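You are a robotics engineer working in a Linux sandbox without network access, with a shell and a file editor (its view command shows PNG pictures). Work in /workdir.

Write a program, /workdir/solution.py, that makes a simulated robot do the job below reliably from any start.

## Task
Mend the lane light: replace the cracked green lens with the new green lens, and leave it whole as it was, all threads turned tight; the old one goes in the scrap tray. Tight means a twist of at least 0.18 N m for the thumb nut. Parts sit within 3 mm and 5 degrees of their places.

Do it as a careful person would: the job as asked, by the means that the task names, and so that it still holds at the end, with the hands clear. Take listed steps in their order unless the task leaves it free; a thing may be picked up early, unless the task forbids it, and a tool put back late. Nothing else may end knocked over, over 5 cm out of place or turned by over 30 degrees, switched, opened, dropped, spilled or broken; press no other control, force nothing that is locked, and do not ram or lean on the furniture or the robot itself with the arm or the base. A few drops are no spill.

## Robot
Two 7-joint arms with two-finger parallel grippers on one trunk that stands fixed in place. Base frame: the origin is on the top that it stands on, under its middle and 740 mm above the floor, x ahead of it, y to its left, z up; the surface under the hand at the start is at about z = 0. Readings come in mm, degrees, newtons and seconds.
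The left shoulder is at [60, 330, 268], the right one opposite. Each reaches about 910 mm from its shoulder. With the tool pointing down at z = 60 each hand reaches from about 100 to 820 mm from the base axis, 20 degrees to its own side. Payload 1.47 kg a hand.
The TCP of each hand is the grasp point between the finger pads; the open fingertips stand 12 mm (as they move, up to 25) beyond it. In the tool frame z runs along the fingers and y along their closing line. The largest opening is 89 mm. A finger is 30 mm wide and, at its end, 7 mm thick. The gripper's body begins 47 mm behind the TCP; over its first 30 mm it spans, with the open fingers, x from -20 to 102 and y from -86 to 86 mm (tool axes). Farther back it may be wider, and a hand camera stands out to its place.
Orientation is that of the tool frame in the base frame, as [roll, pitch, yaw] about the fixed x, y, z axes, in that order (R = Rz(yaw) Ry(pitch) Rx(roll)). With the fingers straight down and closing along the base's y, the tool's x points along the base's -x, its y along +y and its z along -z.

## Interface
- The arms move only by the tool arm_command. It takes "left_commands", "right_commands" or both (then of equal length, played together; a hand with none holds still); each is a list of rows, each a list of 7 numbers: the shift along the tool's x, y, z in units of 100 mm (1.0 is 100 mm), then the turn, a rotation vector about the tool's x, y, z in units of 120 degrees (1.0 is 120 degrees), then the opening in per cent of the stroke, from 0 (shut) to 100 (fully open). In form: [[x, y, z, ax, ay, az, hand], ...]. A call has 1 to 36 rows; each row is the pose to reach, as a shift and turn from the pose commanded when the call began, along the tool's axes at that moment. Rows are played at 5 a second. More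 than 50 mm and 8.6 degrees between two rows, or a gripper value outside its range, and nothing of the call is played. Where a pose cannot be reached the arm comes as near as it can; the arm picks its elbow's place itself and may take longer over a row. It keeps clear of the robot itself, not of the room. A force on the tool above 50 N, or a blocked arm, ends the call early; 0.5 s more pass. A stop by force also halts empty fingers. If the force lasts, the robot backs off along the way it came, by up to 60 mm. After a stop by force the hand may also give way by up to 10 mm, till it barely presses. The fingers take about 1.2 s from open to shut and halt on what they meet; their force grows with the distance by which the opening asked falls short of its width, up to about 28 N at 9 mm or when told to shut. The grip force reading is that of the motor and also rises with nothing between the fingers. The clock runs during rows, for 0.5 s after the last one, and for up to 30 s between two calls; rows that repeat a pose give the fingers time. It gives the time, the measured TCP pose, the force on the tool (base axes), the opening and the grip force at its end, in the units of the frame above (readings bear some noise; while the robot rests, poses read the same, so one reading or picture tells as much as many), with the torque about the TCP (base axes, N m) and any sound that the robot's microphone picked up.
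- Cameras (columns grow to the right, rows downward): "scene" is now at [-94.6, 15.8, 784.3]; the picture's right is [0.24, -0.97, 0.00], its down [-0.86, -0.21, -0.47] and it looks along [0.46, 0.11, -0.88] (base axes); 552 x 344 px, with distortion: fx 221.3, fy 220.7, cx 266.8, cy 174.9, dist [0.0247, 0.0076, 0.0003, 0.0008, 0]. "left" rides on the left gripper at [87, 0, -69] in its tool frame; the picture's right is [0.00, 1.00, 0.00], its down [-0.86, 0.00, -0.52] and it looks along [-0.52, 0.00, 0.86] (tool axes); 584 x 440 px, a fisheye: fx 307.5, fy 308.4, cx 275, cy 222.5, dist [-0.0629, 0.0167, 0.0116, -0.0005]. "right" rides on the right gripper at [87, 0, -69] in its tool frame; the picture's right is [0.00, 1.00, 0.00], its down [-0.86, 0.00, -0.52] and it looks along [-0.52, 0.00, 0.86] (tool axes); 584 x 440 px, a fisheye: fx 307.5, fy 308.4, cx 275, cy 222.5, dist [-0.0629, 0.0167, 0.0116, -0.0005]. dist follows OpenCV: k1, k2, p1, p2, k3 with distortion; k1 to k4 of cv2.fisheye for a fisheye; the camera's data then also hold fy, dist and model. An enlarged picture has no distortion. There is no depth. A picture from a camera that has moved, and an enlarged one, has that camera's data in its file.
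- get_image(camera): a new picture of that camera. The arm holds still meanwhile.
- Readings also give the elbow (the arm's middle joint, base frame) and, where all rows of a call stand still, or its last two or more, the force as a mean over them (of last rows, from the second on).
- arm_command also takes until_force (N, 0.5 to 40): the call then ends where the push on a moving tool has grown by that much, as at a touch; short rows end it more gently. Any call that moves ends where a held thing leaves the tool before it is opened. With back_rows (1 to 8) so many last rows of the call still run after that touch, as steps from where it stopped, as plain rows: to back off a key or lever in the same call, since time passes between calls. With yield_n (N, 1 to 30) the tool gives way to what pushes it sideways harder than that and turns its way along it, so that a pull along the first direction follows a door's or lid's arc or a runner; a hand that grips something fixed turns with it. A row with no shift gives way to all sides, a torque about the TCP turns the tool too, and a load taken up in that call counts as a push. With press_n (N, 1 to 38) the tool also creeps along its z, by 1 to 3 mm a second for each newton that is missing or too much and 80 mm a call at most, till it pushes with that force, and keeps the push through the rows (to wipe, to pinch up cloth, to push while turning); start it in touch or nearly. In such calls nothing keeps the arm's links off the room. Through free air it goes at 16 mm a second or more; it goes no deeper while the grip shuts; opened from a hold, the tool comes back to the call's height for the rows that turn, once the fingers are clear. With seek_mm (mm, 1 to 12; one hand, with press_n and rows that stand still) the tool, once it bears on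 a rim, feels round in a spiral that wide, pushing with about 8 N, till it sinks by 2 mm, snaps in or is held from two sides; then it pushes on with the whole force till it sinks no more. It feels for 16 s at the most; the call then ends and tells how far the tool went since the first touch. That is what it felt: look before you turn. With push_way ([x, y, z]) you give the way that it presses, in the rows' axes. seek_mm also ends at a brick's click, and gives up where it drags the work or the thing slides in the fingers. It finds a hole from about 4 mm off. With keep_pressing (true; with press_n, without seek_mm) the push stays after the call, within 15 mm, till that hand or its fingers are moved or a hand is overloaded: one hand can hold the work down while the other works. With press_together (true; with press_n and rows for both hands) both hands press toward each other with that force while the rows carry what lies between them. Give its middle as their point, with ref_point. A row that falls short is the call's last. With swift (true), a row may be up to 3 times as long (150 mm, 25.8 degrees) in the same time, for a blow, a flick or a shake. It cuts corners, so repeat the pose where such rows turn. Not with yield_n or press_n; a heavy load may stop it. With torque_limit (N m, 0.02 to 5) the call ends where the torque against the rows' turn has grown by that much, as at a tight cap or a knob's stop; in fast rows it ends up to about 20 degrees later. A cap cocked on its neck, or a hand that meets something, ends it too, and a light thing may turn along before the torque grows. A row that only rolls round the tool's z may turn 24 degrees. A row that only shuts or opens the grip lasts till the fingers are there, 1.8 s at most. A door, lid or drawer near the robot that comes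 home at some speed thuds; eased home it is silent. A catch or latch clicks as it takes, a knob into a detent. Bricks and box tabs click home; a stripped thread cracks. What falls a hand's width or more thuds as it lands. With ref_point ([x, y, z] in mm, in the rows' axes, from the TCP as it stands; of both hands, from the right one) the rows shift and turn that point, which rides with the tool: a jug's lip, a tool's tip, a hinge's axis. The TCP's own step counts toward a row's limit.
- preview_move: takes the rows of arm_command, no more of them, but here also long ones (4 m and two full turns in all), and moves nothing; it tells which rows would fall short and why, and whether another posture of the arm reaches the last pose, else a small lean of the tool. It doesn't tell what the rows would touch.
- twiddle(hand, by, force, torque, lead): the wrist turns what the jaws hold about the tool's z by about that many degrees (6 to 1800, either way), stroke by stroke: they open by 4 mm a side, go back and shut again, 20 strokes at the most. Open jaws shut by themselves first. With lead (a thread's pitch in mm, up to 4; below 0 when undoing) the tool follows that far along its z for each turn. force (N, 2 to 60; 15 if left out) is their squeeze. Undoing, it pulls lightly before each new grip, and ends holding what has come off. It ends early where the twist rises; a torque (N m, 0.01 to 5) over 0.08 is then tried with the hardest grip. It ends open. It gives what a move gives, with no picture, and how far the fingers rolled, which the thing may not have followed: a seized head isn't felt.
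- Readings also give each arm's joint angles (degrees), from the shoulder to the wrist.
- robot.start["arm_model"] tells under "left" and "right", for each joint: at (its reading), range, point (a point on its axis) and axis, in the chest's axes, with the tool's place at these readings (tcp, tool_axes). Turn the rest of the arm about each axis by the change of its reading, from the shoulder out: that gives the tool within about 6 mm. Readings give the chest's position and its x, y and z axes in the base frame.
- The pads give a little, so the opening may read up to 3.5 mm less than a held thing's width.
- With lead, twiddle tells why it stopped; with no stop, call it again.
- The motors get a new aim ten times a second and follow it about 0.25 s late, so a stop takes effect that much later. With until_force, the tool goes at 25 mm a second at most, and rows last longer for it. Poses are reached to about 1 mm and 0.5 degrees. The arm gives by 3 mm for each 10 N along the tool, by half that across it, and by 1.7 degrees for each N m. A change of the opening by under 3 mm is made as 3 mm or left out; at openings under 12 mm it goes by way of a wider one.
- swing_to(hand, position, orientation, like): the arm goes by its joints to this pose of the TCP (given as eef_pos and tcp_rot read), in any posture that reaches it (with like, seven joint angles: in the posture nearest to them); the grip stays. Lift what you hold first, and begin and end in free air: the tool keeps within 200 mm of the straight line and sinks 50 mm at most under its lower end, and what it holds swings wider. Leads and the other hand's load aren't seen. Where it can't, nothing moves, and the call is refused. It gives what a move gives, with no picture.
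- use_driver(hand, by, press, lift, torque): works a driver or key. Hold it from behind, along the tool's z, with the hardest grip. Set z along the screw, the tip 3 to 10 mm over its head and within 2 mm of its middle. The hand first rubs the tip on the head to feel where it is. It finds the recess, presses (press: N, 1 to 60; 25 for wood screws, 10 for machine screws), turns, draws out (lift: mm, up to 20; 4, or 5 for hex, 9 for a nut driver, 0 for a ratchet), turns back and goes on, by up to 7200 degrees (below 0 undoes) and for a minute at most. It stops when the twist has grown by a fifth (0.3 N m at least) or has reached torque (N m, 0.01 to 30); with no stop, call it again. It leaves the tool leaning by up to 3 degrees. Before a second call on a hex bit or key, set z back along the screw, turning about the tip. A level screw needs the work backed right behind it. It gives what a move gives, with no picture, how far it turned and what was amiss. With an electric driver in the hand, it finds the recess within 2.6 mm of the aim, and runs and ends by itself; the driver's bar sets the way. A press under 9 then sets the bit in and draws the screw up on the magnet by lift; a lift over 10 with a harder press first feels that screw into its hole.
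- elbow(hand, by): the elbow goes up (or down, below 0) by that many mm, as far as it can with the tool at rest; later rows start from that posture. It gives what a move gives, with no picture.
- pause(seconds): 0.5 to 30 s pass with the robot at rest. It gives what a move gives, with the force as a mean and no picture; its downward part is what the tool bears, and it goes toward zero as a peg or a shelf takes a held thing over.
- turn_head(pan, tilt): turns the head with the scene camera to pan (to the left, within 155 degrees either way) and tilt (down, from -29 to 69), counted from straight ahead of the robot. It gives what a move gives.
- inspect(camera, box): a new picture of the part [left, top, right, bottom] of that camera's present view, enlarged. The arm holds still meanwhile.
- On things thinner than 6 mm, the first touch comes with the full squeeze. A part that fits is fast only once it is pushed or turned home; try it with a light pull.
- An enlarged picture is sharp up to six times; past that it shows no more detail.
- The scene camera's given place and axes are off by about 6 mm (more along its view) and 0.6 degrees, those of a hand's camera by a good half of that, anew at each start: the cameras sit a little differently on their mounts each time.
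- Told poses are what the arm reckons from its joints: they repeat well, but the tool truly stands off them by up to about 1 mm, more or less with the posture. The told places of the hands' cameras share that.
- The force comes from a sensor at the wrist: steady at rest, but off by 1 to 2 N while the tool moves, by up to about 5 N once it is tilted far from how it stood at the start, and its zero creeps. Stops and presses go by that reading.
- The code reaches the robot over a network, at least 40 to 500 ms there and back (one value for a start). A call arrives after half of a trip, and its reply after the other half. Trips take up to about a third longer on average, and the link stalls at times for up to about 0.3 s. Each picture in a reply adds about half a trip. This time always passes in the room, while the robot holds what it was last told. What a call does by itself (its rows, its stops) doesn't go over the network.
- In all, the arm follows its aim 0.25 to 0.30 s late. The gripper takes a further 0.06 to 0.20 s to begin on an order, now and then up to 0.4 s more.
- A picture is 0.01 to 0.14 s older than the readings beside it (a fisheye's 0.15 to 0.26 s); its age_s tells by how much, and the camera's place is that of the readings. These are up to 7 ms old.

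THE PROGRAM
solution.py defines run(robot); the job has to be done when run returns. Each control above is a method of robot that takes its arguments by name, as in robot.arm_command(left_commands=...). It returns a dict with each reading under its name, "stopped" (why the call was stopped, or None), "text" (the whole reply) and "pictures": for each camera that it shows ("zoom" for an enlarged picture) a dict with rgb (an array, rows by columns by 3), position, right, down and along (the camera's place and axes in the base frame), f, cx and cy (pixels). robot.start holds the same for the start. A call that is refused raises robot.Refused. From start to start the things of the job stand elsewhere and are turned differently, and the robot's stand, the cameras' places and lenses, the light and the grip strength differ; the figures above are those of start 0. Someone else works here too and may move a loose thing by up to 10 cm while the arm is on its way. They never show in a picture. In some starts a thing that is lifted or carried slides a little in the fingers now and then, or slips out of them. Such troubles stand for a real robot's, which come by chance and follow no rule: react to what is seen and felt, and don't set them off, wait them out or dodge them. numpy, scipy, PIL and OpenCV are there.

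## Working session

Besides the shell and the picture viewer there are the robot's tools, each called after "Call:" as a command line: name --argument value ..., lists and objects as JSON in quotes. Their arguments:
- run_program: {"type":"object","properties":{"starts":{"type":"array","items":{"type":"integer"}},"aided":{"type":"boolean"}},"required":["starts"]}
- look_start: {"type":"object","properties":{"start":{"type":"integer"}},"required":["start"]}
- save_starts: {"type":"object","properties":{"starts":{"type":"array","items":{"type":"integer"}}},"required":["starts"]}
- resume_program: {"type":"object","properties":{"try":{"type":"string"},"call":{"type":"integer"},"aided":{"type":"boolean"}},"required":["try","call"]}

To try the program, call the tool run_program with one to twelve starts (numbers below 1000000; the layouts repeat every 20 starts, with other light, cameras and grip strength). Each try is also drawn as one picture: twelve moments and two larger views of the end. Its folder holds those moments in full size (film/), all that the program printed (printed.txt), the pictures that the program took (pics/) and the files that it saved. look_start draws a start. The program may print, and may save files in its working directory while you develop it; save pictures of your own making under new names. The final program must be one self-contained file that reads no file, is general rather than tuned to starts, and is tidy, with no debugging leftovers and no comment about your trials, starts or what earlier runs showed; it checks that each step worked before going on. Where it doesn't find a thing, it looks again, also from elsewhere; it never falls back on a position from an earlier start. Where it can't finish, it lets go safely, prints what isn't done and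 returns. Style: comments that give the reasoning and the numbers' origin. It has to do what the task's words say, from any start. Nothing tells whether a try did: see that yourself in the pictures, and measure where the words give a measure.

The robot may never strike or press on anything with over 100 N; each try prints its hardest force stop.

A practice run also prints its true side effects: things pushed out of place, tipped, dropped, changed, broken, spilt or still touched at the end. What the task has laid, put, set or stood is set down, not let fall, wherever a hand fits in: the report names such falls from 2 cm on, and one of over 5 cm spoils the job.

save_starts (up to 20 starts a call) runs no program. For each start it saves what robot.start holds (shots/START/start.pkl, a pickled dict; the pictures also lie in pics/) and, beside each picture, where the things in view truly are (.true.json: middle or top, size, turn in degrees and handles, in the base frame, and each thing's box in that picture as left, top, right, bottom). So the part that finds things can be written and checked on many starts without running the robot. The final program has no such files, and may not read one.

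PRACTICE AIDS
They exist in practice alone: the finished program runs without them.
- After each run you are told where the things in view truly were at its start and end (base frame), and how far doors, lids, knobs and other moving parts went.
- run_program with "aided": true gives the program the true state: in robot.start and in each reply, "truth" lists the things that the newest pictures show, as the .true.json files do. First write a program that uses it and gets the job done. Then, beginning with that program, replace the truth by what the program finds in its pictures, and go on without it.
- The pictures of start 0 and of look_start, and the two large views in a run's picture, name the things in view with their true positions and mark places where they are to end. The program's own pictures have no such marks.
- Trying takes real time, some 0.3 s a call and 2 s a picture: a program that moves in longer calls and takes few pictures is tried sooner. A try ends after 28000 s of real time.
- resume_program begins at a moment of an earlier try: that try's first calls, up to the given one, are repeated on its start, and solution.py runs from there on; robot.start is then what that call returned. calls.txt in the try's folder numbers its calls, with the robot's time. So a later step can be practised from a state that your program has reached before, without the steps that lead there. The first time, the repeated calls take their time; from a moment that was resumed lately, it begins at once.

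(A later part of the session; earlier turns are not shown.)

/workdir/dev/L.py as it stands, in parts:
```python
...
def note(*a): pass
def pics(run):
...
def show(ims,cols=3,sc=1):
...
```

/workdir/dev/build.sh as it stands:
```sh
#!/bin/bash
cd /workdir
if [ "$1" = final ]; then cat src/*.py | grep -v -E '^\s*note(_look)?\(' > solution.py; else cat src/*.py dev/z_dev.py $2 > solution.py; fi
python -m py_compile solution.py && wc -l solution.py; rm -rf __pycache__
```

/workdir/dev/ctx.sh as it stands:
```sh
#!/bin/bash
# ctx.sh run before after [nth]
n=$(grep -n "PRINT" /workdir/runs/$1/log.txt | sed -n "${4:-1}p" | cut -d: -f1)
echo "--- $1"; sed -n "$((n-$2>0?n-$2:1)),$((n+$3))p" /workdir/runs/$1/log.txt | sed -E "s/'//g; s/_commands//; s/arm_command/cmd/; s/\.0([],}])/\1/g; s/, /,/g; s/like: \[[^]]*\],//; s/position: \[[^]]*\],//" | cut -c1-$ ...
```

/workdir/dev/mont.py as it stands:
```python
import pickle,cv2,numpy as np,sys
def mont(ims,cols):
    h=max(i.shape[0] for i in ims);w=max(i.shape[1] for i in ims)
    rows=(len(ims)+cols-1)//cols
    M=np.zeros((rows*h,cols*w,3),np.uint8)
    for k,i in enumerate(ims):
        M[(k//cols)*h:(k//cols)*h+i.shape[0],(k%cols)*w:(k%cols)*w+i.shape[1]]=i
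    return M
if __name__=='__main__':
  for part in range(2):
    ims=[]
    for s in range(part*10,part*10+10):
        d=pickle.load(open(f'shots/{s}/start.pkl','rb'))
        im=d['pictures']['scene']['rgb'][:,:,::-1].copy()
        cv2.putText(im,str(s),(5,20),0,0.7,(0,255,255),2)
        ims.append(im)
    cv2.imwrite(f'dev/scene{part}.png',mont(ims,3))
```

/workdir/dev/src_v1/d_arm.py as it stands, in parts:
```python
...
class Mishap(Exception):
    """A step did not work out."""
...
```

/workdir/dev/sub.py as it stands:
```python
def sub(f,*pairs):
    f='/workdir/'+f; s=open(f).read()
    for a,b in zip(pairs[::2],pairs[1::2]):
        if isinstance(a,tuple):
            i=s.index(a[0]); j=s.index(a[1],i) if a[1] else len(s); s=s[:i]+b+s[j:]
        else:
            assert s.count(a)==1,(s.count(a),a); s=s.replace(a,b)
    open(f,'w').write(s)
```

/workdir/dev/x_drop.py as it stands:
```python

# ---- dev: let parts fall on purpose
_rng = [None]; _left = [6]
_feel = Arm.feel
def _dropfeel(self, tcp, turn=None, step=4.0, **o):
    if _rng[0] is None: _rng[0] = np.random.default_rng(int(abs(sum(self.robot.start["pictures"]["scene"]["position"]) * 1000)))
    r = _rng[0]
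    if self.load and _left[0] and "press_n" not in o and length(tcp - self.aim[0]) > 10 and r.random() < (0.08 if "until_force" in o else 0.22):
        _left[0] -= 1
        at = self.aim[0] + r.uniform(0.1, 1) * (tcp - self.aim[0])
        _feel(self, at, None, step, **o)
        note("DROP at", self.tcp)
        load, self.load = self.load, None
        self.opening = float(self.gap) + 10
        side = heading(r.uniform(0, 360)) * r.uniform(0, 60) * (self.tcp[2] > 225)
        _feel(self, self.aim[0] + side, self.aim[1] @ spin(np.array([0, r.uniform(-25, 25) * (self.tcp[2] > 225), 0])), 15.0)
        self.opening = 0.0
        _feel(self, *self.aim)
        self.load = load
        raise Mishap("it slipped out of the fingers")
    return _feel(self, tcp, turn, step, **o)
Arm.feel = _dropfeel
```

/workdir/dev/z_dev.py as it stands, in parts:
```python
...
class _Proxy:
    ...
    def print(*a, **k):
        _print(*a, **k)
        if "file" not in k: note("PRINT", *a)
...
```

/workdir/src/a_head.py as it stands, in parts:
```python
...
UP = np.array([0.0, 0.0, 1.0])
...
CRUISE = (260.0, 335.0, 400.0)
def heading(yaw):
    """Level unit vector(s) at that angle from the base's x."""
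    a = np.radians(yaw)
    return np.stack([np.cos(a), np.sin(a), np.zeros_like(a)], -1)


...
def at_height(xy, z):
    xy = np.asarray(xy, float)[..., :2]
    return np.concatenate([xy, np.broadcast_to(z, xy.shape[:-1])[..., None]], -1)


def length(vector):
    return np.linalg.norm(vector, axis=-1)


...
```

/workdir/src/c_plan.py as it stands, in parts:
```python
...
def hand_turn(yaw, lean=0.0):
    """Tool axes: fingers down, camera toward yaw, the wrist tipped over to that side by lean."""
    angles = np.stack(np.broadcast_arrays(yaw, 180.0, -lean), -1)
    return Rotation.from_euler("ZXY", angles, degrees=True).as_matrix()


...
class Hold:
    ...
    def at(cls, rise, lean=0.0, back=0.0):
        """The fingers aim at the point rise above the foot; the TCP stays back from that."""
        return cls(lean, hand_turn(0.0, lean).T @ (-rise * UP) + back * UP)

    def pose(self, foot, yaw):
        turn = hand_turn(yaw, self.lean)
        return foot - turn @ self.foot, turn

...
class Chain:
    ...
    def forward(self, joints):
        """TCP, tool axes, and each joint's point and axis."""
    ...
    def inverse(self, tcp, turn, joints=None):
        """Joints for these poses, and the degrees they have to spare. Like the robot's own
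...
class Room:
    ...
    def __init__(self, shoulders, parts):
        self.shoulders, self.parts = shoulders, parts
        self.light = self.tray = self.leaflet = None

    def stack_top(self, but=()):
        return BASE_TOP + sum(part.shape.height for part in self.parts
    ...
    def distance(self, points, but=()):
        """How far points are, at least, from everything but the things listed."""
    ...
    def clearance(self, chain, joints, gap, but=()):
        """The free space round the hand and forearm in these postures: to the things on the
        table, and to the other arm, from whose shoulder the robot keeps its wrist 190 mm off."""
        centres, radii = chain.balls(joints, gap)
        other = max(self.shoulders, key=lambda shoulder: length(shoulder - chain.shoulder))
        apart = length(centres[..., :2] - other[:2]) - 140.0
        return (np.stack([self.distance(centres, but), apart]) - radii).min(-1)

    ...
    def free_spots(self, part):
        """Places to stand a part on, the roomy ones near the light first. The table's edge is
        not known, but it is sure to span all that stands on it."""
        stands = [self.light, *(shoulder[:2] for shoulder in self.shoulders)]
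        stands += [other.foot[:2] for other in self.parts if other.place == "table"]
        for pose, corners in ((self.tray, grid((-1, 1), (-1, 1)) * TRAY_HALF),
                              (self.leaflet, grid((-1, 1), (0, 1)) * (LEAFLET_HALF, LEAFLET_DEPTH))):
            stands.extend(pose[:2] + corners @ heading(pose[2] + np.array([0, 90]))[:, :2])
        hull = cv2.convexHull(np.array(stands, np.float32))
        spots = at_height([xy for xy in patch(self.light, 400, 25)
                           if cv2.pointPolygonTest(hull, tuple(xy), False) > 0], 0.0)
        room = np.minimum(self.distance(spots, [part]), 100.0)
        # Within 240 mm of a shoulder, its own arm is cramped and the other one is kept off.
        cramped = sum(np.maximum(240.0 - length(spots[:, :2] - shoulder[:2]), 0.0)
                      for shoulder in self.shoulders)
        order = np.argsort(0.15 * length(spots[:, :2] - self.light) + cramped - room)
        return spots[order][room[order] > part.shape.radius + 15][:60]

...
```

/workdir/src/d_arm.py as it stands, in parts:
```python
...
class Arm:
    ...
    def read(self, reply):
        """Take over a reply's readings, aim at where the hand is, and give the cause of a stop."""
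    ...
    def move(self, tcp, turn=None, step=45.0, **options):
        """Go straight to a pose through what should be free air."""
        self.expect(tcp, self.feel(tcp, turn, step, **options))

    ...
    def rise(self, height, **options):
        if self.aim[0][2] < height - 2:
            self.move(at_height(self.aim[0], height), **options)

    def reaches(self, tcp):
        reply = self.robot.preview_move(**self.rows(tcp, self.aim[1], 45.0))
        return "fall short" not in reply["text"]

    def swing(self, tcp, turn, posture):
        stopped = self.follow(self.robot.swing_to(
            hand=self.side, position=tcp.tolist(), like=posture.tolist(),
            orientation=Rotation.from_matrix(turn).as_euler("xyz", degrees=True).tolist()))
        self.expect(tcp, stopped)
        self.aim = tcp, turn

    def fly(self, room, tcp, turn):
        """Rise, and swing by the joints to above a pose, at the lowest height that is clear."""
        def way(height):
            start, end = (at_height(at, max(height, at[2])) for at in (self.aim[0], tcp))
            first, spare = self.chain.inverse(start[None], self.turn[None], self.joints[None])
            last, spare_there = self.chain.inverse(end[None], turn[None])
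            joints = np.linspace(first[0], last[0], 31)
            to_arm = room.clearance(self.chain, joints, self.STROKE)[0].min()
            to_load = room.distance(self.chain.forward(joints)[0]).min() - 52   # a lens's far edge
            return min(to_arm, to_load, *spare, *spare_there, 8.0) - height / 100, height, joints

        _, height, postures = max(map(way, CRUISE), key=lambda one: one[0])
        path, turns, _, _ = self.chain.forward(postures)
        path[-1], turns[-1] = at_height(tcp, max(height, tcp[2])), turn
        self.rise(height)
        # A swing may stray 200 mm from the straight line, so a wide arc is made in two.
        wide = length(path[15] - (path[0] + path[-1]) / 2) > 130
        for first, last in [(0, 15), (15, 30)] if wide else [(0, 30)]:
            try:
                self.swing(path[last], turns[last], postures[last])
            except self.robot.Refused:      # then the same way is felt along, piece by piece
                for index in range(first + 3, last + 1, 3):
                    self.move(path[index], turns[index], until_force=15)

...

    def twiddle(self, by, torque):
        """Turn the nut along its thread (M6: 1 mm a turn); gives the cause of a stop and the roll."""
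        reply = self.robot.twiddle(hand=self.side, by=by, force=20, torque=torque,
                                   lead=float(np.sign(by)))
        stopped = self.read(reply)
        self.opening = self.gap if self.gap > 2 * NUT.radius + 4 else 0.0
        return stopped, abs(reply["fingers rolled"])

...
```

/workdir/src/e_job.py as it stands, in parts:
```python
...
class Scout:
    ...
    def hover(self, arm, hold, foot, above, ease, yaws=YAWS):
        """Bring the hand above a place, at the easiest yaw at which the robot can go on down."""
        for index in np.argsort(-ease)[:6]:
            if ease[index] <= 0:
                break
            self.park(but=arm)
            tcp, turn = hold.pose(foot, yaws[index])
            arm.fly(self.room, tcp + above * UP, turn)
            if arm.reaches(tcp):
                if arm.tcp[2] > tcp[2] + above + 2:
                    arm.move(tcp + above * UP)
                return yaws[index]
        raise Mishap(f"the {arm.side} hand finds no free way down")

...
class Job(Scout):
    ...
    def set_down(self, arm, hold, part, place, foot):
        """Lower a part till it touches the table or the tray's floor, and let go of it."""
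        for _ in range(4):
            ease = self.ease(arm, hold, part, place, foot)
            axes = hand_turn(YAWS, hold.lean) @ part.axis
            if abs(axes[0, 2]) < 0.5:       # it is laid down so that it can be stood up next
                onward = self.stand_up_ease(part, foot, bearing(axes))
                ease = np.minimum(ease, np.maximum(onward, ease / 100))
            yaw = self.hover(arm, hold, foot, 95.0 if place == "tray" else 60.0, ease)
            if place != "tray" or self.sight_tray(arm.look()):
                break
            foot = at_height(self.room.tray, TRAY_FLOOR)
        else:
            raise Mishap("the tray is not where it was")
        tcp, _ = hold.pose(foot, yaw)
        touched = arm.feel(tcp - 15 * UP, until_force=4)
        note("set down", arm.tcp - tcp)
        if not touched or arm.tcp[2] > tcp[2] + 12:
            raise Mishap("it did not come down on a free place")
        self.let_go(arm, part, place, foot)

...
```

```bash
cd /workdir && python - <<'E'
import sys; sys.path.insert(0,'dev')
from sub import sub
sub('src/d_arm.py',
("    def fly(self","    def twiddle(self"),
'''    def way(self, room, tcp, turn, height, arch):
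        """The room to spare, and the postures, on the way by the joints from above here to above
        a pose. Half way, the whole arm is raised by arch degrees."""
        start, end = (at_height(at, max(height, at[2])) for at in (self.aim[0], tcp))
        first, spare_here = self.chain.inverse(start[None], self.turn[None], self.joints[None])
        last, spare_there = self.chain.inverse(end[None], turn[None])
        joints = np.linspace(first[0], last[0], 31)
        joints[:, 1] -= arch * (1 - np.abs(np.linspace(-1, 1, 31)))
        free = room.clearance(self.chain, joints, self.gap)[0]
        if self.load:       # a lens's far edge is 52 mm from the TCP
            free = np.minimum(free, room.distance(self.chain.forward(joints)[0]) - 52)
        if spare_there < 0 or spare_here < 0 and start[2] > self.tcp[2] + 2:
            return -99.0, joints
        return free.min(), joints

    def fly(self, room, tcp, turn):
        """Rise, and swing to above a pose by the lowest clear way; says whether there is one."""
        ways = [self.way(room, tcp, turn, height, arch) for arch in (0, 20) for height in CRUISE]
        free, postures = max(ways, key=lambda way: min(way[0], 12.0))
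        note("fly", [round(way[0]) for way in ways])
        if free < -5:       # the balls stand that proud of the real hand
            return False
        path, turns, _, _ = self.chain.forward(postures)
        path[-1, :2], turns[-1] = tcp[:2], turn
        self.rise(path[0, 2])
        # A swing may stray 200 mm from the straight line, so a wide or arched one is made in two.
        bent = (length(path[15] - (path[0] + path[-1]) / 2) > 130
                or length(postures[15] - (postures[0] + postures[-1]) / 2) > 1)
        for first, last in [(0, 15), (15, 30)] if bent else [(0, 30)]:
            try:
                self.swing(path[last], turns[last], postures[last])
            except self.robot.Refused:      # then the same way is felt along, piece by piece
                for index in range(first + 3, last + 1, 3):
                    self.move(path[index], turns[index], until_force=15)
        return True

    def park(self, room):
        """High up and out to the arm's own side, out of the other arm's and the head's way."""
        outward = 65.0 * np.sign(self.chain.shoulder[1])
        tcp = at_height(self.chain.shoulder + 380 * heading(outward), 450.0)
        if length(self.tcp[:2] - tcp[:2]) > 20 and not self.fly(room, tcp, hand_turn(outward)):
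            raise Mishap(f"the {self.side} hand finds no free way out")

''')
sub('src/e_job.py',
'''            arm.fly(self.room, tcp + above * UP, turn)
            if arm.reaches(tcp):
                if arm.tcp[2] > tcp[2] + above + 2:
                    arm.move(tcp + above * UP)
''','''            if arm.fly(self.room, tcp + above * UP, turn) and arm.reaches(tcp):
                if arm.tcp[2] > tcp[2] + above + 2:
                    arm.move(tcp + above * UP, step=25.0)
''',
'''            raise Mishap("it did not come down on a free place")
''','''            self.room.taken.append(foot)
            raise Mishap("it did not come down on a free place")
''')
sub('src/c_plan.py',
'''        self.light = self.tray = self.leaflet = None
''','''        self.light = self.tray = self.leaflet = None
        self.taken = []     # spots that proved not to be free
''',
'''        room = np.minimum(self.distance(spots, [part]), 100.0)
''','''        room = np.min([self.distance(spots, [part]).clip(max=100.0),
                       *(length(spots - spot) - 50.0 for spot in self.taken)], axis=0)
''')
E
python - <<'E'
exec(open('/workdir/dev/L.py').read())
for s in range(20):
    st=pickle.load(open(f'shots/{s}/start.pkl','rb'))
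    print(s,st['left_eef_pos'],st['right_eef_pos'])
print(st['arm_model']['left']['range'])
E
cat dev/t_plan.py
```

```text
0 [303.9, 247.0, 463.8] [381.7, -86.0, 387.1]
1 [350.3, 174.9, 403.9] [370.4, -126.8, 415.5]
2 [406.0, 222.7, 445.5] [366.1, -139.7, 456.0]
3 [379.0, 98.7, 429.4] [328.7, -214.3, 466.0]
4 [312.3, 235.1, 436.2] [316.4, -48.7, 372.8]
5 [374.3, 115.5, 436.8] [328.9, -212.8, 452.4]
6 [363.8, 144.6, 433.4] [371.3, -124.7, 452.1]
7 [291.7, 261.2, 414.9] [388.2, -54.2, 458.9]
8 [366.4, 139.1, 458.7] [329.5, -211.3, 386.9]
9 [371.1, 125.9, 470.6] [359.9, -154.2, 424.3]
10 [318.7, 33.3, 401.7] [279.0, -274.4, 420.4]
11 [316.5, 50.2, 377.3] [333.8, -320.3, 397.5]
12 [350.4, 175.1, 471.0] [357.7, -159.2, 463.1]
13 [462.7, 5.5, 376.2] [321.4, -223.4, 464.8]
14 [390.4, 23.6, 434.7] [378.9, -411.2, 383.6]
15 [320.3, 13.8, 459.4] [262.9, -675.5, 356.6]
16 [390.9, 17.9, 408.0] [296.5, -256.1, 472.0]
17 [335.7, 201.9, 443.8] [374.4, -114.9, 424.3]
18 [341.6, 191.5, 421.5] [380.7, -92.0, 366.4]
19 [390.4, 34.7, 446.5] [324.6, -329.6, 373.5]
[[-175.0, 175.0], [-116.0, 118.0], [-175.0, 175.0], [-3.0, 181.0], [-175.0, 175.0], [-95.0, 178.0], [-175.0, 175.0]]
exec(open('/workdir/dev/L.py').read())
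from types import SimpleNamespace as N
def note(*a): W.append(a[1])
for s in map(int,sys.argv[1:]):
    d=pickle.load(open(f'shots/{s}/start.pkl','rb'))
    T={x['name']:x for c in ['scene','left','right'] for x in json.load(open(f'shots/{s}/pics/000_{c}.true.json'))['things']}
    pos=lambda n:np.array(T[n].get('centre',T[n].get('top'))[:2],float)
    j=Job(N(start=d)); room=j.room; room.light=pos('thumb nut'); room.tray=np.array([*pos('scrap tray'),T['scrap tray']['yaw']])
    cal=''
    lt=room.light; room.light=None
    for a in j.arms:
        ok=[room.ease(a.chain,Hold.at(0,l),at_height(lt,h),y,88).max() for y,h,l in ((YAWS[:6], 295, 0), (YAWS[12:18], 295, 0), (YAWS[24:30], 295, 0),(YAWS, 400, 0), (YAWS, 305, 40))]
        cal+=' '+''.join('x' if o>0 else '-' for o in ok)
        if sum(o>0 for o in ok)>=4: a.post=lt
    room.light=lt
    if 'leaflet' in T: y=T['leaflet']['yaw']; room.leaflet=np.array([*(pos('leaflet')-96.5*heading(y+90)[:2]),y])
    else: room.leaflet=find_leaflet(View(d['pictures']['scene']).balance([280,0],250),TABLE[::3])[0]
    for p in room.parts: p.foot=at_height(room.light,p.seat)
    j.new.place,j.new.foot='table',at_height(pos('green lens'),0.)
    t0=time.time(); out=''
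    for name,f in list(j.steps())[1:-1]:
        part,goal=f.args
        for k in range(3):
            W=[]; arm,take,leave,place,foot=j.route(part,goal)
            e=min(j.ease(arm,take,part,part.place,part.foot).max(),j.ease(arm,leave,part,place,foot).max())
            out+=f" {part.name.split()[0][:3]}:{arm.side[0]}{take.lean:.0f} {e:.2f}"+(f"{foot[:2].astype(int)}r{room.distance(foot,[part]):.0f}" if place=='table' else '')
            part.place,part.foot=place,foot
            if place==goal: break
    print(s,lt,cal,out,round(time.time()-t0,1),flush=True)
```

```bash
cd /workdir && python - <<'E'
import sys; sys.path.insert(0,'dev')
from sub import sub
sub('src/d_arm.py',
'''        return free.min(), joints
''','''        return free.min() - min(free[0], 0.0), joints       # where the hand is now, it fits
''')
E
dev/build.sh dev dev/x_drop.py
```

```text
1419 solution.py
```

Call:
run_program --starts '[20,21,22,23,24,25,26,27,28,29,30,31]' --aided true

```text
start 20: the program ran to its end; ended at 1091 s after 429 calls; force stops 0; side effects: none; picture: runs/016_start20/film.png
truly, at the start (base frame, mm): green lens middle [241.0, -101.0, 21.0], turned -176.0 degrees; red lens middle [310.0, 30.0, 119.0], turned -90.0 degrees; number drum middle [310.0, 30.0, 155.0], turned -90.0 degrees; thumb nut middle [310.0, 30.0, 178.0], turned -90.0 degrees; cracked green lens middle [310.0, 30.0, 77.0], turned -90.0 degrees; scrap tray top [310.0, 340.0, 4.0], turned -90.0 degrees; leaflet middle [513.0, -147.0, 133.0], turned -103.0 degrees; scrap tray middle [310.0, 340.0, 18.0], turned -90.0 degrees
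truly, at the end (base frame, mm): green lens middle [311.0, 30.0, 77.0], turned 44.0 degrees; red lens middle [310.0, 30.0, 119.0], turned -9.0 degrees; number drum middle [311.0, 30.0, 155.0], turned -89.0 degrees; thumb nut middle [310.0, 30.0, 178.0], turned 74.0 degrees; cracked green lens middle [311.0, 339.0, 25.0], turned -20.0 degrees; scrap tray top [310.0, 340.0, 4.0], turned -90.0 degrees
The thumb nut: it slipped out of the fingers.
The number drum: it slipped out of the fingers.
The red lens: it slipped out of the fingers.
The new lens: it slipped out of the fingers.
The new lens: it slipped out of the fingers.
The number drum: it slipped out of the fingers.
The thumb nut: it is upside down.
Done: the new lens is in, the nut is tight and the cracked lens is in the tray.

start 21: the program ran to its end; ended at 1058 s after 384 calls; force stops 0; side effects: none; picture: runs/016_start21/film.png
truly, at the start (base frame, mm): green lens middle [260.0, -115.0, 21.0], turned -134.0 degrees; red lens middle [310.0, -20.0, 119.0], turned -90.0 degrees; number drum middle [310.0, -20.0, 155.0], turned -90.0 degrees; thumb nut middle [310.0, -20.0, 178.0], turned -90.0 degrees; cracked green lens middle [310.0, -20.0, 77.0], turned -90.0 degrees; scrap tray top [310.0, 290.0, 4.0], turned -90.0 degrees; leaflet middle [544.0, -201.0, 133.0], turned -74.0 degrees
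truly, at the end (base frame, mm): green lens middle [310.0, -21.0, 77.0], turned 135.0 degrees; red lens middle [311.0, -20.0, 119.0], turned -106.0 degrees; number drum middle [311.0, -20.0, 155.0], turned 179.0 degrees; thumb nut middle [310.0, -20.0, 178.0], turned -126.0 degrees; cracked green lens middle [313.0, 292.0, 25.0], turned -140.0 degrees; scrap tray top [310.0, 290.0, 4.0], turned -90.0 degrees
The number drum: it slipped out of the fingers.
The number drum: it slipped out of the fingers.
The number drum: it slipped out of the fingers.
The red lens: it slipped out of the fingers.
The new lens: it slipped out of the fingers.
The new lens: it slipped out of the fingers.
The new lens: it slipped out of the fingers.
The new lens: it slipped out of the fingers.
The new lens: it slipped out of the fingers.
Done: the new lens is in, the nut is tight and the cracked lens is in the tray.

start 22: the program ran to its end; ended at 528 s after 233 calls; force stops 0; side effects: signal cracked was dropped, not set down; picture: runs/016_start22/film.png
truly, at the start (base frame, mm): green lens middle [303.0, 15.0, 21.0], turned -92.0 degrees; red lens middle [260.0, -70.0, 119.0], turned -90.0 degrees; number drum middle [260.0, -70.0, 155.0], turned -90.0 degrees; thumb nut middle [260.0, -70.0, 178.0], turned -90.0 degrees; cracked green lens middle [260.0, -70.0, 77.0], turned -90.0 degrees; scrap tray top [260.0, 240.0, 4.0], turned -90.0 degrees; leaflet middle [461.0, -280.0, 133.0], turned -87.0 degrees; scrap tray middle [260.0, 240.0, 18.0], turned -90.0 degrees
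truly, at the end (base frame, mm): green lens middle [303.0, 15.0, 21.0], turned -92.0 degrees; red lens middle [410.0, 155.0, 21.0], turned 100.0 degrees; number drum middle [160.0, 55.0, 15.0], turned 10.0 degrees; thumb nut middle [435.0, 55.0, 9.0], turned -165.0 degrees; cracked green lens middle [260.0, -70.0, 77.0], turned -88.0 degrees; scrap tray top [260.0, 240.0, 4.0], turned -90.0 degrees
The cracked lens: it slipped out of the fingers.
Stopped: the cracked lens is nowhere to be seen. Not done: scrap the cracked lens; fit the new lens; fit the red lens; fit the number drum; screw on the thumb nut; take the hands away.

start 23: the program ran to its end; ended at 481 s after 183 calls; force stops 0; side effects: signal nut on the floor; picture: runs/016_start23/film.png
truly, at the start (base frame, mm): green lens middle [341.0, -186.0, 21.0], turned 166.0 degrees; red lens middle [310.0, -70.0, 119.0], turned -90.0 degrees; number drum middle [310.0, -70.0, 155.0], turned -90.0 degrees; thumb nut middle [310.0, -70.0, 178.0], turned -90.0 degrees; cracked green lens middle [310.0, -70.0, 77.0], turned -90.0 degrees; scrap tray top [310.0, 240.0, 4.0], turned -90.0 degrees
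truly, at the end (base frame, mm): green lens middle [341.0, -186.0, 21.0], turned 166.0 degrees; red lens middle [310.0, -70.0, 119.0], turned -90.0 degrees; number drum middle [310.0, -70.0, 155.0], turned -90.0 degrees; cracked green lens middle [310.0, -70.0, 77.0], turned -90.0 degrees; scrap tray top [310.0, 240.0, 4.0], turned -90.0 degrees
The thumb nut: it slipped out of the fingers.
Stopped: the thumb nut is nowhere to be seen. Not done: take off the thumb nut; take off the number drum; take off the red lens; scrap the cracked lens; fit the new lens; fit the red lens; fit the number drum; screw on the thumb nut; take the hands away.

start 24: the program ran to its end; ended at 1006 s after 456 calls; force stops 0; side effects: none; picture: runs/016_start24/film.png
truly, at the start (base frame, mm): green lens middle [412.0, 245.0, 21.0], turned 125.0 degrees; red lens middle [325.0, 127.0, 119.0], turned 45.0 degrees; number drum middle [325.0, 127.0, 155.0], turned 45.0 degrees; thumb nut middle [325.0, 127.0, 178.0], turned 45.0 degrees; cracked green lens middle [325.0, 127.0, 77.0], turned 45.0 degrees; scrap tray top [106.0, -92.0, 4.0], turned 45.0 degrees; leaflet middle [319.0, 503.0, 133.0], turned 45.0 degrees
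truly, at the end (base frame, mm): green lens middle [325.0, 127.0, 77.0], turned 65.0 degrees; red lens middle [326.0, 127.0, 119.0], turned 62.0 degrees; number drum middle [325.0, 127.0, 155.0], turned 44.0 degrees; thumb nut middle [295.0, 182.0, 11.0], turned -40.0 degrees; cracked green lens middle [102.0, -90.0, 25.0], turned 45.0 degrees; scrap tray top [106.0, -92.0, 4.0], turned 45.0 degrees; leaflet middle [319.0, 503.0, 133.0], turned 45.0 degrees
The thumb nut: it slipped out of the fingers.
The red lens: it slipped out of the fingers.
The new lens: it is not between the fingers.
The red lens: it slipped out of the fingers.
The red lens: it slipped out of the fingers.
The thumb nut: it slipped out of the fingers.
The thumb nut: the left hand met something.
The thumb nut: the left hand met something.
The thumb nut: the left hand met something.
The thumb nut: the left hand met something.
The thumb nut: the left hand met something.
The thumb nut: the left hand met something.
The thumb nut: the left hand met something.
The thumb nut: the left hand met something.
The thumb nut: the left hand met something.
The thumb nut: the left hand met something.
The thumb nut: the left hand met something.
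Stopped: the thumb nut could not be brought to the post. Not done: screw on the thumb nut; take the hands away.

start 25: the program ran to its end; ended at 692 s after 312 calls; force stops 0; side effects: signal green on the floor; picture: runs/016_start25/film.png
truly, at the start (base frame, mm): green lens middle [194.0, -16.0, 21.0], turned -28.0 degrees; red lens middle [210.0, -120.0, 119.0], turned -90.0 degrees; number drum middle [210.0, -120.0, 155.0], turned -90.0 degrees; thumb nut middle [210.0, -120.0, 178.0], turned -90.0 degrees; cracked green lens middle [210.0, -120.0, 77.0], turned -90.0 degrees; scrap tray top [210.0, 190.0, 4.0], turned -90.0 degrees; leaflet middle [413.0, -377.0, 133.0], turned -93.0 degrees; scrap tray middle [210.0, 190.0, 18.0], turned -90.0 degrees
truly, at the end (base frame, mm): red lens middle [460.0, -71.0, 21.0], turned 20.0 degrees; number drum middle [385.0, 54.0, 15.0], turned 15.0 degrees; thumb nut middle [361.0, -46.0, 9.0], turned 120.0 degrees; cracked green lens middle [210.0, 189.0, 25.0], turned -100.0 degrees; scrap tray top [210.0, 190.0, 4.0], turned -90.0 degrees
The number drum: it slipped out of the fingers.
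The number drum: it slipped out of the fingers.
The number drum: it slipped out of the fingers.
The red lens: it slipped out of the fingers.
The new lens: it slipped out of the fingers.
Stopped: the new lens is nowhere to be seen. Not done: fit the new lens; fit the red lens; fit the number drum; screw on the thumb nut; take the hands away.

start 26: the program ran to its end; ended at 714 s after 253 calls; force stops 0; side effects: none; picture: runs/016_start26/film.png
truly, at the start (base frame, mm): green lens middle [252.0, 49.0, 21.0], turned -46.0 degrees; red lens middle [260.0, -70.0, 119.0], turned -90.0 degrees; number drum middle [260.0, -70.0, 155.0], turned -90.0 degrees; thumb nut middle [260.0, -70.0, 178.0], turned -90.0 degrees; cracked green lens middle [260.0, -70.0, 77.0], turned -90.0 degrees; scrap tray top [260.0, 240.0, 4.0], turned -90.0 degrees; scrap tray middle [260.0, 240.0, 18.0], turned -90.0 degrees; leaflet middle [429.0, -315.0, 133.0], turned -90.0 degrees
truly, at the end (base frame, mm): green lens middle [260.0, -70.0, 77.0], turned 120.0 degrees; red lens middle [96.0, -234.0, 27.0], turned 37.0 degrees; number drum middle [360.0, 80.0, 15.0], turned -76.0 degrees; thumb nut middle [410.0, 5.0, 9.0], turned -95.0 degrees; cracked green lens middle [262.0, 240.0, 25.0], turned -165.0 degrees; scrap tray top [260.0, 240.0, 4.0], turned -90.0 degrees
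The cracked lens: it slipped out of the fingers.
The cracked lens: it did not come down on a free place.
The cracked lens: it slipped out of the fingers.
The cracked lens: it slipped out of the fingers.
The cracked lens: it slipped out of the fingers.
The cracked lens: it slipped out of the fingers.
The new lens: the left hand met something.
The red lens: it slipped out of the fingers.
The red lens: no hand finds a free way for it.
The red lens: no hand finds a free way for it.
The red lens: no hand finds a free way for it.
The red lens: no hand finds a free way for it.
The red lens: no hand finds a free way for it.
The red lens: no hand finds a free way for it.
The red lens: no hand finds a free way for it.
The red lens: no hand finds a free way for it.
The red lens: no hand finds a free way for it.
The red lens: no hand finds a free way for it.
The red lens: no hand finds a free way for it.
Stopped: the red lens could not be brought to the post. Not done: fit the red lens; fit the number drum; screw on the thumb nut; take the hands away.

start 27: the program ran to its end; ended at 893 s after 356 calls; force stops 0; side effects: none; picture: runs/016_start27/film.png
truly, at the start (base frame, mm): green lens middle [191.0, 21.0, 21.0], turned 60.0 degrees; red lens middle [310.0, 30.0, 119.0], turned -90.0 degrees; number drum middle [310.0, 30.0, 155.0], turned -90.0 degrees; thumb nut middle [310.0, 30.0, 178.0], turned -90.0 degrees; cracked green lens middle [310.0, 30.0, 77.0], turned -90.0 degrees; scrap tray top [310.0, 340.0, 4.0], turned -90.0 degrees; leaflet middle [509.0, -74.0, 133.0], turned -80.0 degrees; scrap tray middle [310.0, 340.0, 18.0], turned -90.0 degrees
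truly, at the end (base frame, mm): green lens middle [31.0, -230.0, 27.0], turned 52.0 degrees; red lens middle [311.0, -221.0, 21.0], turned -139.0 degrees; number drum middle [335.0, 203.0, 15.0], turned -50.0 degrees; thumb nut middle [235.0, -121.0, 9.0], turned -21.0 degrees; cracked green lens middle [314.0, 312.0, 25.0], turned -26.0 degrees; scrap tray top [310.0, 340.0, 4.0], turned -90.0 degrees
The cracked lens: it slipped out of the fingers.
The cracked lens: it has moved.
The cracked lens: no hand finds a free way for it.
The cracked lens: no hand finds a free way for it.
The cracked lens: no hand finds a free way for it.
The cracked lens: no hand finds a free way for it.
The cracked lens: no hand finds a free way for it.
The cracked lens: no hand finds a free way for it.
The cracked lens: no hand finds a free way for it.
The cracked lens: no hand finds a free way for it.
The cracked lens: no hand finds a free way for it.
The cracked lens: no hand finds a free way for it.
The new lens: it has moved.
The new lens: it has moved.
The new lens: it has moved.
The new lens: the left hand met something.
The new lens: the left hand met something.
The new lens: it slipped out of the fingers.
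The new lens: it has moved.
The new lens: the left hand met something.
The new lens: the left hand met something.
The new lens: the left hand met something.
The new lens: it slipped out of the fingers.
The new lens: the right hand finds no free way down.
Stopped: the new lens could not be brought to the post. Not done: fit the new lens; fit the red lens; fit the number drum; screw on the thumb nut; take the hands away.
While letting go: the right hand finds no free way out.

start 28: the program ran to its end; ended at 934 s after 342 calls; force stops 0; side effects: none; picture: runs/016_start28/film.png
truly, at the start (base frame, mm): green lens middle [370.0, -247.0, 21.0], turned -17.0 degrees; red lens middle [310.0, -70.0, 119.0], turned -90.0 degrees; number drum middle [310.0, -70.0, 155.0], turned -90.0 degrees; thumb nut middle [310.0, -70.0, 178.0], turned -90.0 degrees; cracked green lens middle [310.0, -70.0, 77.0], turned -90.0 degrees; scrap tray top [310.0, 240.0, 4.0], turned -90.0 degrees; leaflet middle [556.0, -253.0, 133.0], turned -89.0 degrees
truly, at the end (base frame, mm): green lens middle [310.0, -71.0, 77.0], turned -6.0 degrees; red lens middle [311.0, -70.0, 119.0], turned 91.0 degrees; number drum middle [311.0, -70.0, 155.0], turned 89.0 degrees; thumb nut middle [310.0, -70.0, 178.0], turned 170.0 degrees; cracked green lens middle [310.0, 241.0, 25.0], turned -120.0 degrees; scrap tray top [310.0, 240.0, 4.0], turned -90.0 degrees
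The thumb nut: it slipped out of the fingers.
The thumb nut: it slipped out of the fingers.
The number drum: it slipped out of the fingers.
The red lens: it slipped out of the fingers.
The new lens: it slipped out of the fingers.
The red lens: the right hand met something.
Done: the new lens is in, the nut is tight and the cracked lens is in the tray.

start 29: the program ran to its end; ended at 579 s after 261 calls; force stops 0; side effects: none; picture: runs/016_start29/film.png
truly, at the start (base frame, mm): green lens middle [370.0, -189.0, 21.0], turned -22.0 degrees; red lens middle [310.0, -70.0, 119.0], turned -90.0 degrees; number drum middle [310.0, -70.0, 155.0], turned -90.0 degrees; thumb nut middle [310.0, -70.0, 178.0], turned -90.0 degrees; cracked green lens middle [310.0, -70.0, 77.0], turned -90.0 degrees; scrap tray top [310.0, 240.0, 4.0], turned -90.0 degrees; leaflet middle [561.0, -154.0, 133.0], turned -86.0 degrees
truly, at the end (base frame, mm): green lens middle [370.0, -189.0, 21.0], turned -22.0 degrees; red lens middle [161.0, -45.0, 21.0], turned 149.0 degrees; number drum middle [360.0, -320.0, 15.0], turned -131.0 degrees; thumb nut middle [186.0, 55.0, 9.0], turned -85.0 degrees; cracked green lens middle [310.0, -70.0, 77.0], turned -95.0 degrees; scrap tray top [310.0, 240.0, 4.0], turned -90.0 degrees
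The cracked lens: it slipped out of the fingers.
Stopped: the cracked lens is nowhere to be seen. Not done: scrap the cracked lens; fit the new lens; fit the red lens; fit the number drum; screw on the thumb nut; take the hands away.

start 30: the program ran to its end; ended at 905 s after 287 calls; force stops 0; side effects: none; picture: runs/016_start30/film.png
truly, at the start (base frame, mm): green lens middle [318.0, -315.0, 21.0], turned 158.0 degrees; red lens middle [310.0, -120.0, 119.0], turned -90.0 degrees; number drum middle [310.0, -120.0, 155.0], turned -90.0 degrees; thumb nut middle [310.0, -120.0, 178.0], turned -90.0 degrees; cracked green lens middle [310.0, -120.0, 77.0], turned -90.0 degrees; scrap tray top [310.0, 190.0, 4.0], turned -90.0 degrees
truly, at the end (base frame, mm): green lens middle [310.0, -119.0, 77.0], turned 168.0 degrees; red lens middle [311.0, -120.0, 119.0], turned -91.0 degrees; number drum middle [310.0, -119.0, 155.0], turned -89.0 degrees; thumb nut middle [310.0, -120.0, 178.0], turned 99.0 degrees; cracked green lens middle [309.0, 189.0, 25.0], turned 100.0 degrees; scrap tray top [310.0, 190.0, 4.0], turned -90.0 degrees
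The number drum: it slipped out of the fingers.
The thumb nut: it slipped out of the fingers.
The thumb nut: it did not find the stud.
The thumb nut: it slipped out of the fingers.
Done: the new lens is in, the nut is tight and the cracked lens is in the tray.

start 31: the program ran to its end; ended at 1018 s after 377 calls; force stops 0; side effects: none; picture: runs/016_start31/film.png
truly, at the start (base frame, mm): green lens middle [445.0, -146.0, 21.0], turned 115.0 degrees; red lens middle [310.0, -170.0, 119.0], turned -90.0 degrees; number drum middle [310.0, -170.0, 155.0], turned -90.0 degrees; thumb nut middle [310.0, -170.0, 178.0], turned -90.0 degrees; cracked green lens middle [310.0, -170.0, 77.0], turned -90.0 degrees; scrap tray top [310.0, 140.0, 4.0], turned -90.0 degrees
truly, at the end (base frame, mm): green lens middle [310.0, -170.0, 77.0], turned 15.0 degrees; red lens middle [310.0, -169.0, 119.0], turned -141.0 degrees; number drum middle [310.0, -169.0, 155.0], turned 179.0 degrees; thumb nut middle [310.0, -170.0, 178.0], turned 90.0 degrees; cracked green lens middle [311.0, 141.0, 25.0], turned 28.0 degrees; scrap tray top [310.0, 140.0, 4.0], turned -90.0 degrees
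The cracked lens: it slipped out of the fingers.
The cracked lens: it slipped out of the fingers.
The number drum: it slipped out of the fingers.
The number drum: it is upside down.
The number drum: it slipped out of the fingers.
The number drum: it slipped out of the fingers.
The number drum: it slipped out of the fingers.
Done: the new lens is in, the nut is tight and the cracked lens is in the tray.
```

```bash
cd /workdir && for s in 22 29; do grep -E "sight cracked|DROP|get_image" runs/016_start$s/log.txt | sed -n '/DROP/,$p' | head -16 | cut -c1-120; done; python - <<'E'
exec(open('dev/L.py').read())
ims=[]
for r in ('016_start22','016_start29'):
    P=pics(r); t=[int(l.split('#')[1].split()[0]) for l in open(f'runs/{r}/log.txt').read().split('DROP')[1].split('\n') if 'get_image' in l][:3]
    ims+=[P[k] for k in t]
show(ims,cols=3,sc=0.8)
E
```

```text
[362] DROP at [260.  -73.8 199.7]
[384]   # 121 get_image {'camera': 'right'}  
[384] sight cracked lens [261.17 -69.08  56.  ] [0. 0. 1.] 0.69
[385]   # 124 get_image {'camera': 'right'}  
[385] sight cracked lens [261.15 -70.26  59.28] [0. 0. 1.] 0.7
[385] sight cracked lens [261.17 -69.08  56.  ] [0. 0. 1.] 0.69
[387]   # 127 get_image {'camera': 'right'}  
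[387] sight cracked lens [261.15 -70.13  59.28] [0. 0. 1.] 0.71
[394]   # 131 get_image {'camera': 'scene'}  
[394] sight cracked lens [290.34 -74.72   0.  ] [0. 0. 1.] 0.62
[399]   # 135 get_image {'camera': 'right'}  
[399] sight cracked lens [260.84 -69.76  56.  ] [0. 0. 1.] 0.72
[399] sight cracked lens [259.76 -68.88  59.28] [0. 0. 1.] 0.6
[410]   # 141 get_image {'camera': 'left'}  
[410] sight cracked lens [291.58  34.04   0.  ] [0. 0. 1.] 0.22
[410] sight cracked lens [291.58  34.04   0.  ] [0. 0. 1.] 0.22
[365] DROP at [314.8 -66.1 158.5]
[386]   # 121 get_image {'camera': 'right'}  
[386] sight cracked lens [311.12 -70.24  59.28] [0. 0. 1.] 0.69
[388]   # 124 get_image {'camera': 'right'}  
[388] sight cracked lens [311.3  -69.51  59.28] [0. 0. 1.] 0.67
[388] sight cracked lens [311.12 -70.24  59.28] [0. 0. 1.] 0.69
[390]   # 127 get_image {'camera': 'right'}  
[390] sight cracked lens [311.34 -69.47  59.28] [0. 0. 1.] 0.67
[396]   # 131 get_image {'camera': 'scene'}  
[396] sight cracked lens [343.24 -74.51   0.  ] [0. 0. 1.] 0.68
[402]   # 135 get_image {'camera': 'right'}  
[402] sight cracked lens [311.19 -69.83  56.  ] [0. 0. 1.] 0.67
[402] sight cracked lens [343.25 -74.51   0.  ] [0. 0. 1.] 0.68
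[405]   # 138 get_image {'camera': 'right'}  
[405] sight cracked lens [310.96 -69.84  56.  ] [0. 0. 1.] 0.67
[415]   # 144 get_image {'camera': 'left'}  
```

View /workdir/dev/v.png

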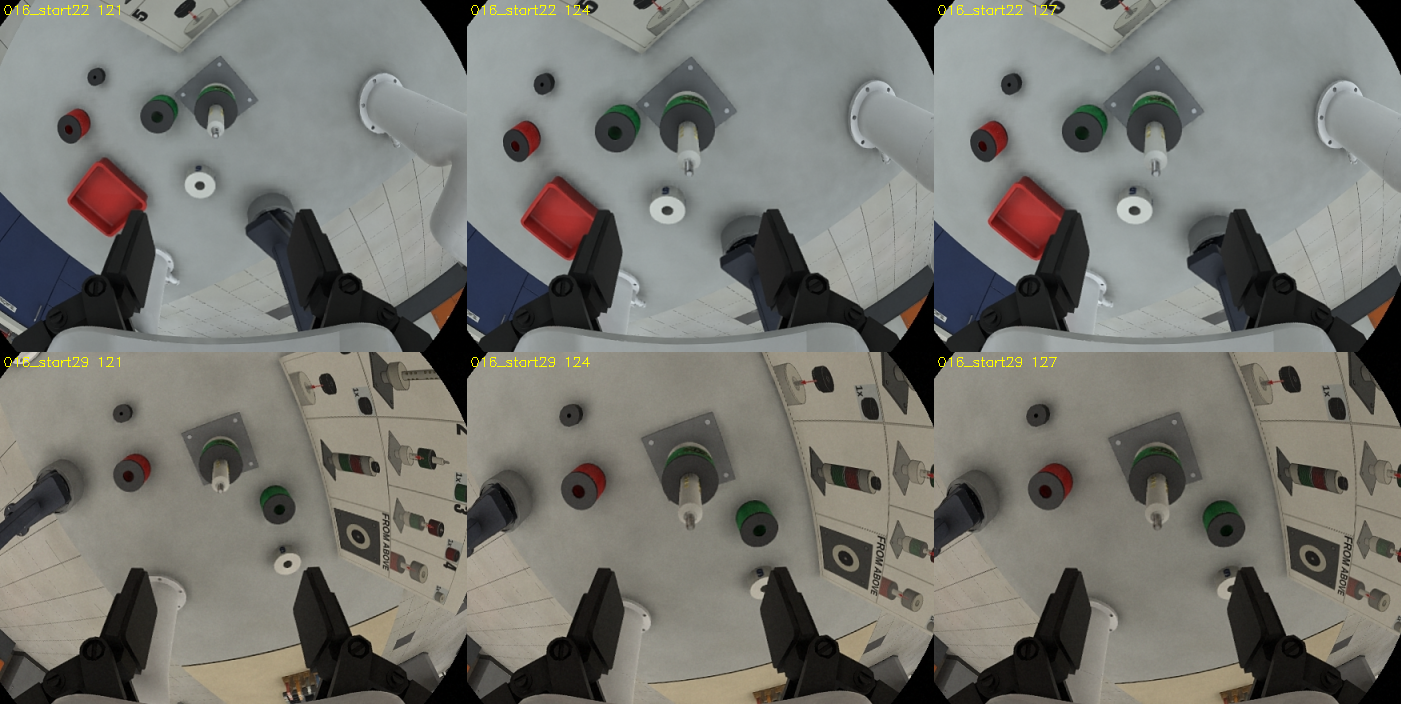

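```bash
cd /workdir && W=200 dev/ctx.sh 016_start24 9 1 7; W=230 dev/ctx.sh 016_start27 16 3 2 | grep -v "cmd\|preview";  tail -42 runs/016_start27/log.txt | grep -v preview | cut -c1-170 | uniq
```

```text
--- 016_start24
[689] route thumb nut left 40.0 40.0 table [175.35  77.26   0.  ]
[689] fly [48,114,143,56,123,133]
[694]   # 308 swing_to {hand: left,orientation: [180,40,40]} p [305.1,191.7,260] gap 45.6 F [-0.2,-0.4,-0.5] q [7.8,-18,-2.4,133.4,26.8,94.3,40.6] 
[694]   # 309 preview_move {left: [1.49,-0,1.77,52]} every row is in reach 
[696]   # 310 cmd {left: [0.88,-0,1.05,52]} p [305,192.2,123.5] gap 45.6 F [-0.1,-0.4,-0.5] 
[696]   # 311 get_image {camera: left}  
[696] sight thumb nut [292.7  180.95   0.  ] [0. 0. 1.] 0.99
[698]   # 312 cmd {left: [0.26,0.01,0.37,52]} p [302.1,189.6,78.4] gap 45.6 F [-0.2,-0.2,-0.4] 
[701]   # 313 cmd {left: [0.32,-0,0.38,52],until_force: 6} p [303.2,188.6,31.7] gap 46.0 F [0.1,-0.7,0.6] STOP stopped in row 12 (left hand): the force on the tool changed by as much as was asked; the
[701] PRINT The thumb nut: the left hand met something.
[703]   # 314 pause {seconds: 1.5} p [220.6,-674.2,449.7] gap 88.8 F [-0.5,0.2,0.2] 
--- 016_start27
[428]   # 134 turn_head {pan: 0,tilt: 62} p [220.9,-673.4,450.1] gap 88.8 F [0.2,0.2,0.7] 
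[428]   # 135 get_image {camera: scene}  
[428] sight cracked lens [315.21 312.25   4.  ] [0. 0. 1.] 0.6
[428] fly [105,105,105,105,105,105]
[431]   # 136 swing_to {hand: left,orientation: [180,0,80]} p [314.5,311.4,259.9] gap 71.2 F [-0.1,0.2,0.8] q [2.6,-45.2,1.1,148.7,0.9,76.7,83.3] 
[431]   # 138 get_image {camera: left}  
[431] sight cracked lens [315.3  352.69   4.  ] [0. 0. 1.] 0.92
[431] ways [ 0.63  0.06  0.11 -3.96  0.12  0.34  0.63  0.06  0.16 -3.96  0.12  0.34] 6
[431] route cracked lens left 40.0 40.0 tray [298.26 347.42   4.  ]
[431] fly [105,105,105,105,93,103]
[436]   # 139 swing_to {hand: left,orientation: [180,40,10]} p [320.5,354.3,259.9] gap 71.2 F [0,0.7,0.5] q [-5,-7,-2.2,120.8,1.9,106.1,2.8] 
[438]   # 142 get_image {camera: left}  
[438] sight cracked lens [285.06 303.43   4.  ] [0. 0. 1.] 0.65
[438] PRINT The cracked lens: it has moved.
[442]   # 143 pause {seconds: 1.5} p [220.9,-673.4,450.1] gap 88.8 F [-0.1,-0.2,0.6] 
[448] ways [-0.09 -0.12 -0.11 -3.96 -0.07 -0.07 -0.09 -0.12 -0.11 -0.11 -0.07 -0.07] 6
[850] held [-15.35   0.    -9.11] 0.45
[852]   # 334 arm_command {'left_commands': [0.0, 0.0, 0.0, 0]} p [310.8, 23.9, 230.1] gap 56.0 F [0.4, 0.6, -0.3] 
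[854]   # 335 arm_command {'left_commands': [0.04, -0.0, 0.05, 0], 'until_force': 6} p [311.2, 24.0, 223.4] gap 56.0 F [0.1, 0.3, -0.8] 
[854] DROP at [311.2  24.  223.4]
[855]   # 336 arm_command {'left_commands': [0.0, 0.0, 0.0, 74]} p [311.2, 24.0, 223.4] gap 66.4 F [-0.1, 0.2, -0.4]  SOUND heard: thud
[857]   # 337 arm_command {'left_commands': [0.0, 0.0, 0.0, 0]} p [311.2, 24.0, 223.4] gap 0.0 F [0.1, 0.2, -0.5] 
[857] PRINT The new lens: it slipped out of the fingers.
[860]   # 338 pause {'seconds': 1.5} p [221.1, -674.0, 450.0] gap 70.8 F [0.1, 0.0, 0.6] 
[862]   # 339 arm_command {'left_commands': [0.0, 0.0, 0.0, 80]} p [311.2, 24.1, 223.4] gap 71.6 F [0.0, 0.3, -0.5] 
[864]   # 340 arm_command {'left_commands': [-0.23, 0.0, -0.28, 80], 'until_force': 25} p [310.2, 24.1, 260.8] gap 71.6 F [0.2, 0.6, -0.4] 
[864] fly [55, 120, 133, 55, 128, 128]
[867]   # 341 swing_to {'hand': 'left', 'position': [311.2, 24.0, 335.0], 'like': [50.6, -16.1, 0.0, 116.0, -0.0, 80.1, 50.7], 'orientation': [180.0, 0.0, 0.0]} p [311.7,
[867]   # 343 get_image {'camera': 'left'}  
[867]       truth green lens [31.0, -230.0, 27.0] 52.0 90
[867] sight new lens [ 180.06 -141.37    0.  ] [-0.55  0.84  0.  ] 0.56
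[867] sight new lens [ 164.86 -149.91    0.  ] [-0.51  0.86  0.  ] 0.5
[867] fly [90, 90, 131, 134, 134, 160]
[871]   # 344 swing_to {'hand': 'left', 'position': [449.7, 379.3, 393.6], 'like': [-6.9, -15.2, -0.2, 105.5, -0.1, 89.7, 25.4], 'orientation': [-180.0, -0.0, 32.5]} p [4
[874]   # 345 swing_to {'hand': 'left', 'position': [220.7, 674.5, 450.0], 'like': [-65.0, -14.3, 0.0, 95.0, -0.0, 99.3, 0.0], 'orientation': [180.0, 0.0, 65.0]} p [221.9
[875]   # 346 turn_head {'pan': 0, 'tilt': 62} p [221.0, -674.1, 450.0] gap 70.8 F [0.1, 0.0, 0.7] 
[875]   # 347 get_image {'camera': 'scene'}  
[875] sight new lens [443.45 -60.38   0.  ] [0.12 0.99 0.  ] 0.21
[875] sight new lens [  30.81 -231.4     0.  ] [-0.78  0.63  0.  ] 0.87
[875] fly [-2, 22, 42, -2, 22, 49]
[879]   # 348 swing_to {'hand': 'right', 'position': [265.5, -253.1, 427.1], 'like': [22.3, -44.6, -1.3, 120.2, -0.2, 104.6, -1.3], 'orientation': [-179.3, 0.1, 22.7]} p 
[882]   # 349 swing_to {'hand': 'right', 'position': [30.8, -231.4, 335.0], 'like': [106.6, -75.2, -0.0, 145.5, -0.0, 109.6, -3.4], 'orientation': [180.0, 0.0, 110.0]} p 
[884]   # 351 arm_command {'right_commands': [0.0, -0.0, 0.75, 80]} p [31.0, -230.9, 260.4] gap 70.8 F [-0.2, 0.0, 0.7] 
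[884]   # 352 get_image {'camera': 'right'}  
[884] sight new lens [  30.58 -231.57    0.  ] [-0.79  0.61  0.  ] 0.83
[884] ways [-0.04 -3.12  0.37 -3.45 -0.79 -0.54] 0
[884] route new lens right 40.0 -50.0 table [159.84 104.26   0.  ]
[884] fly [0, 4, 33, -5, -1, 37]
[888]   # 353 arm_command {'right_commands': [0.0, 0.0, -1.4, 80]} p [31.0, -231.3, 400.5] gap 70.8 F [0.0, 0.2, 0.4] 
[890]   # 354 swing_to {'hand': 'right', 'position': [23.4, -226.0, 400.0], 'like': [128.6, -37.4, 1.4, 123.1, -10.0, 133.2, -17.0], 'orientation': [180.0, 40.0, 142.1]} 
[890] PRINT The new lens: the right hand finds no free way down.
[892]   # 356 pause {'seconds': 1.5} p [23.8, -226.0, 400.4] gap 70.8 F [-2.4, 0.4, 1.9] 
[892] PRINT Stopped: the new lens could not be brought to the post. Not done: fit the new lens; fit the red lens; fit the number drum; screw on the thumb nut; take the ha
[892] fly [-48, -48, -48, -16, -16, -16]
[892] PRINT While letting go: the right hand finds no free way out.
```

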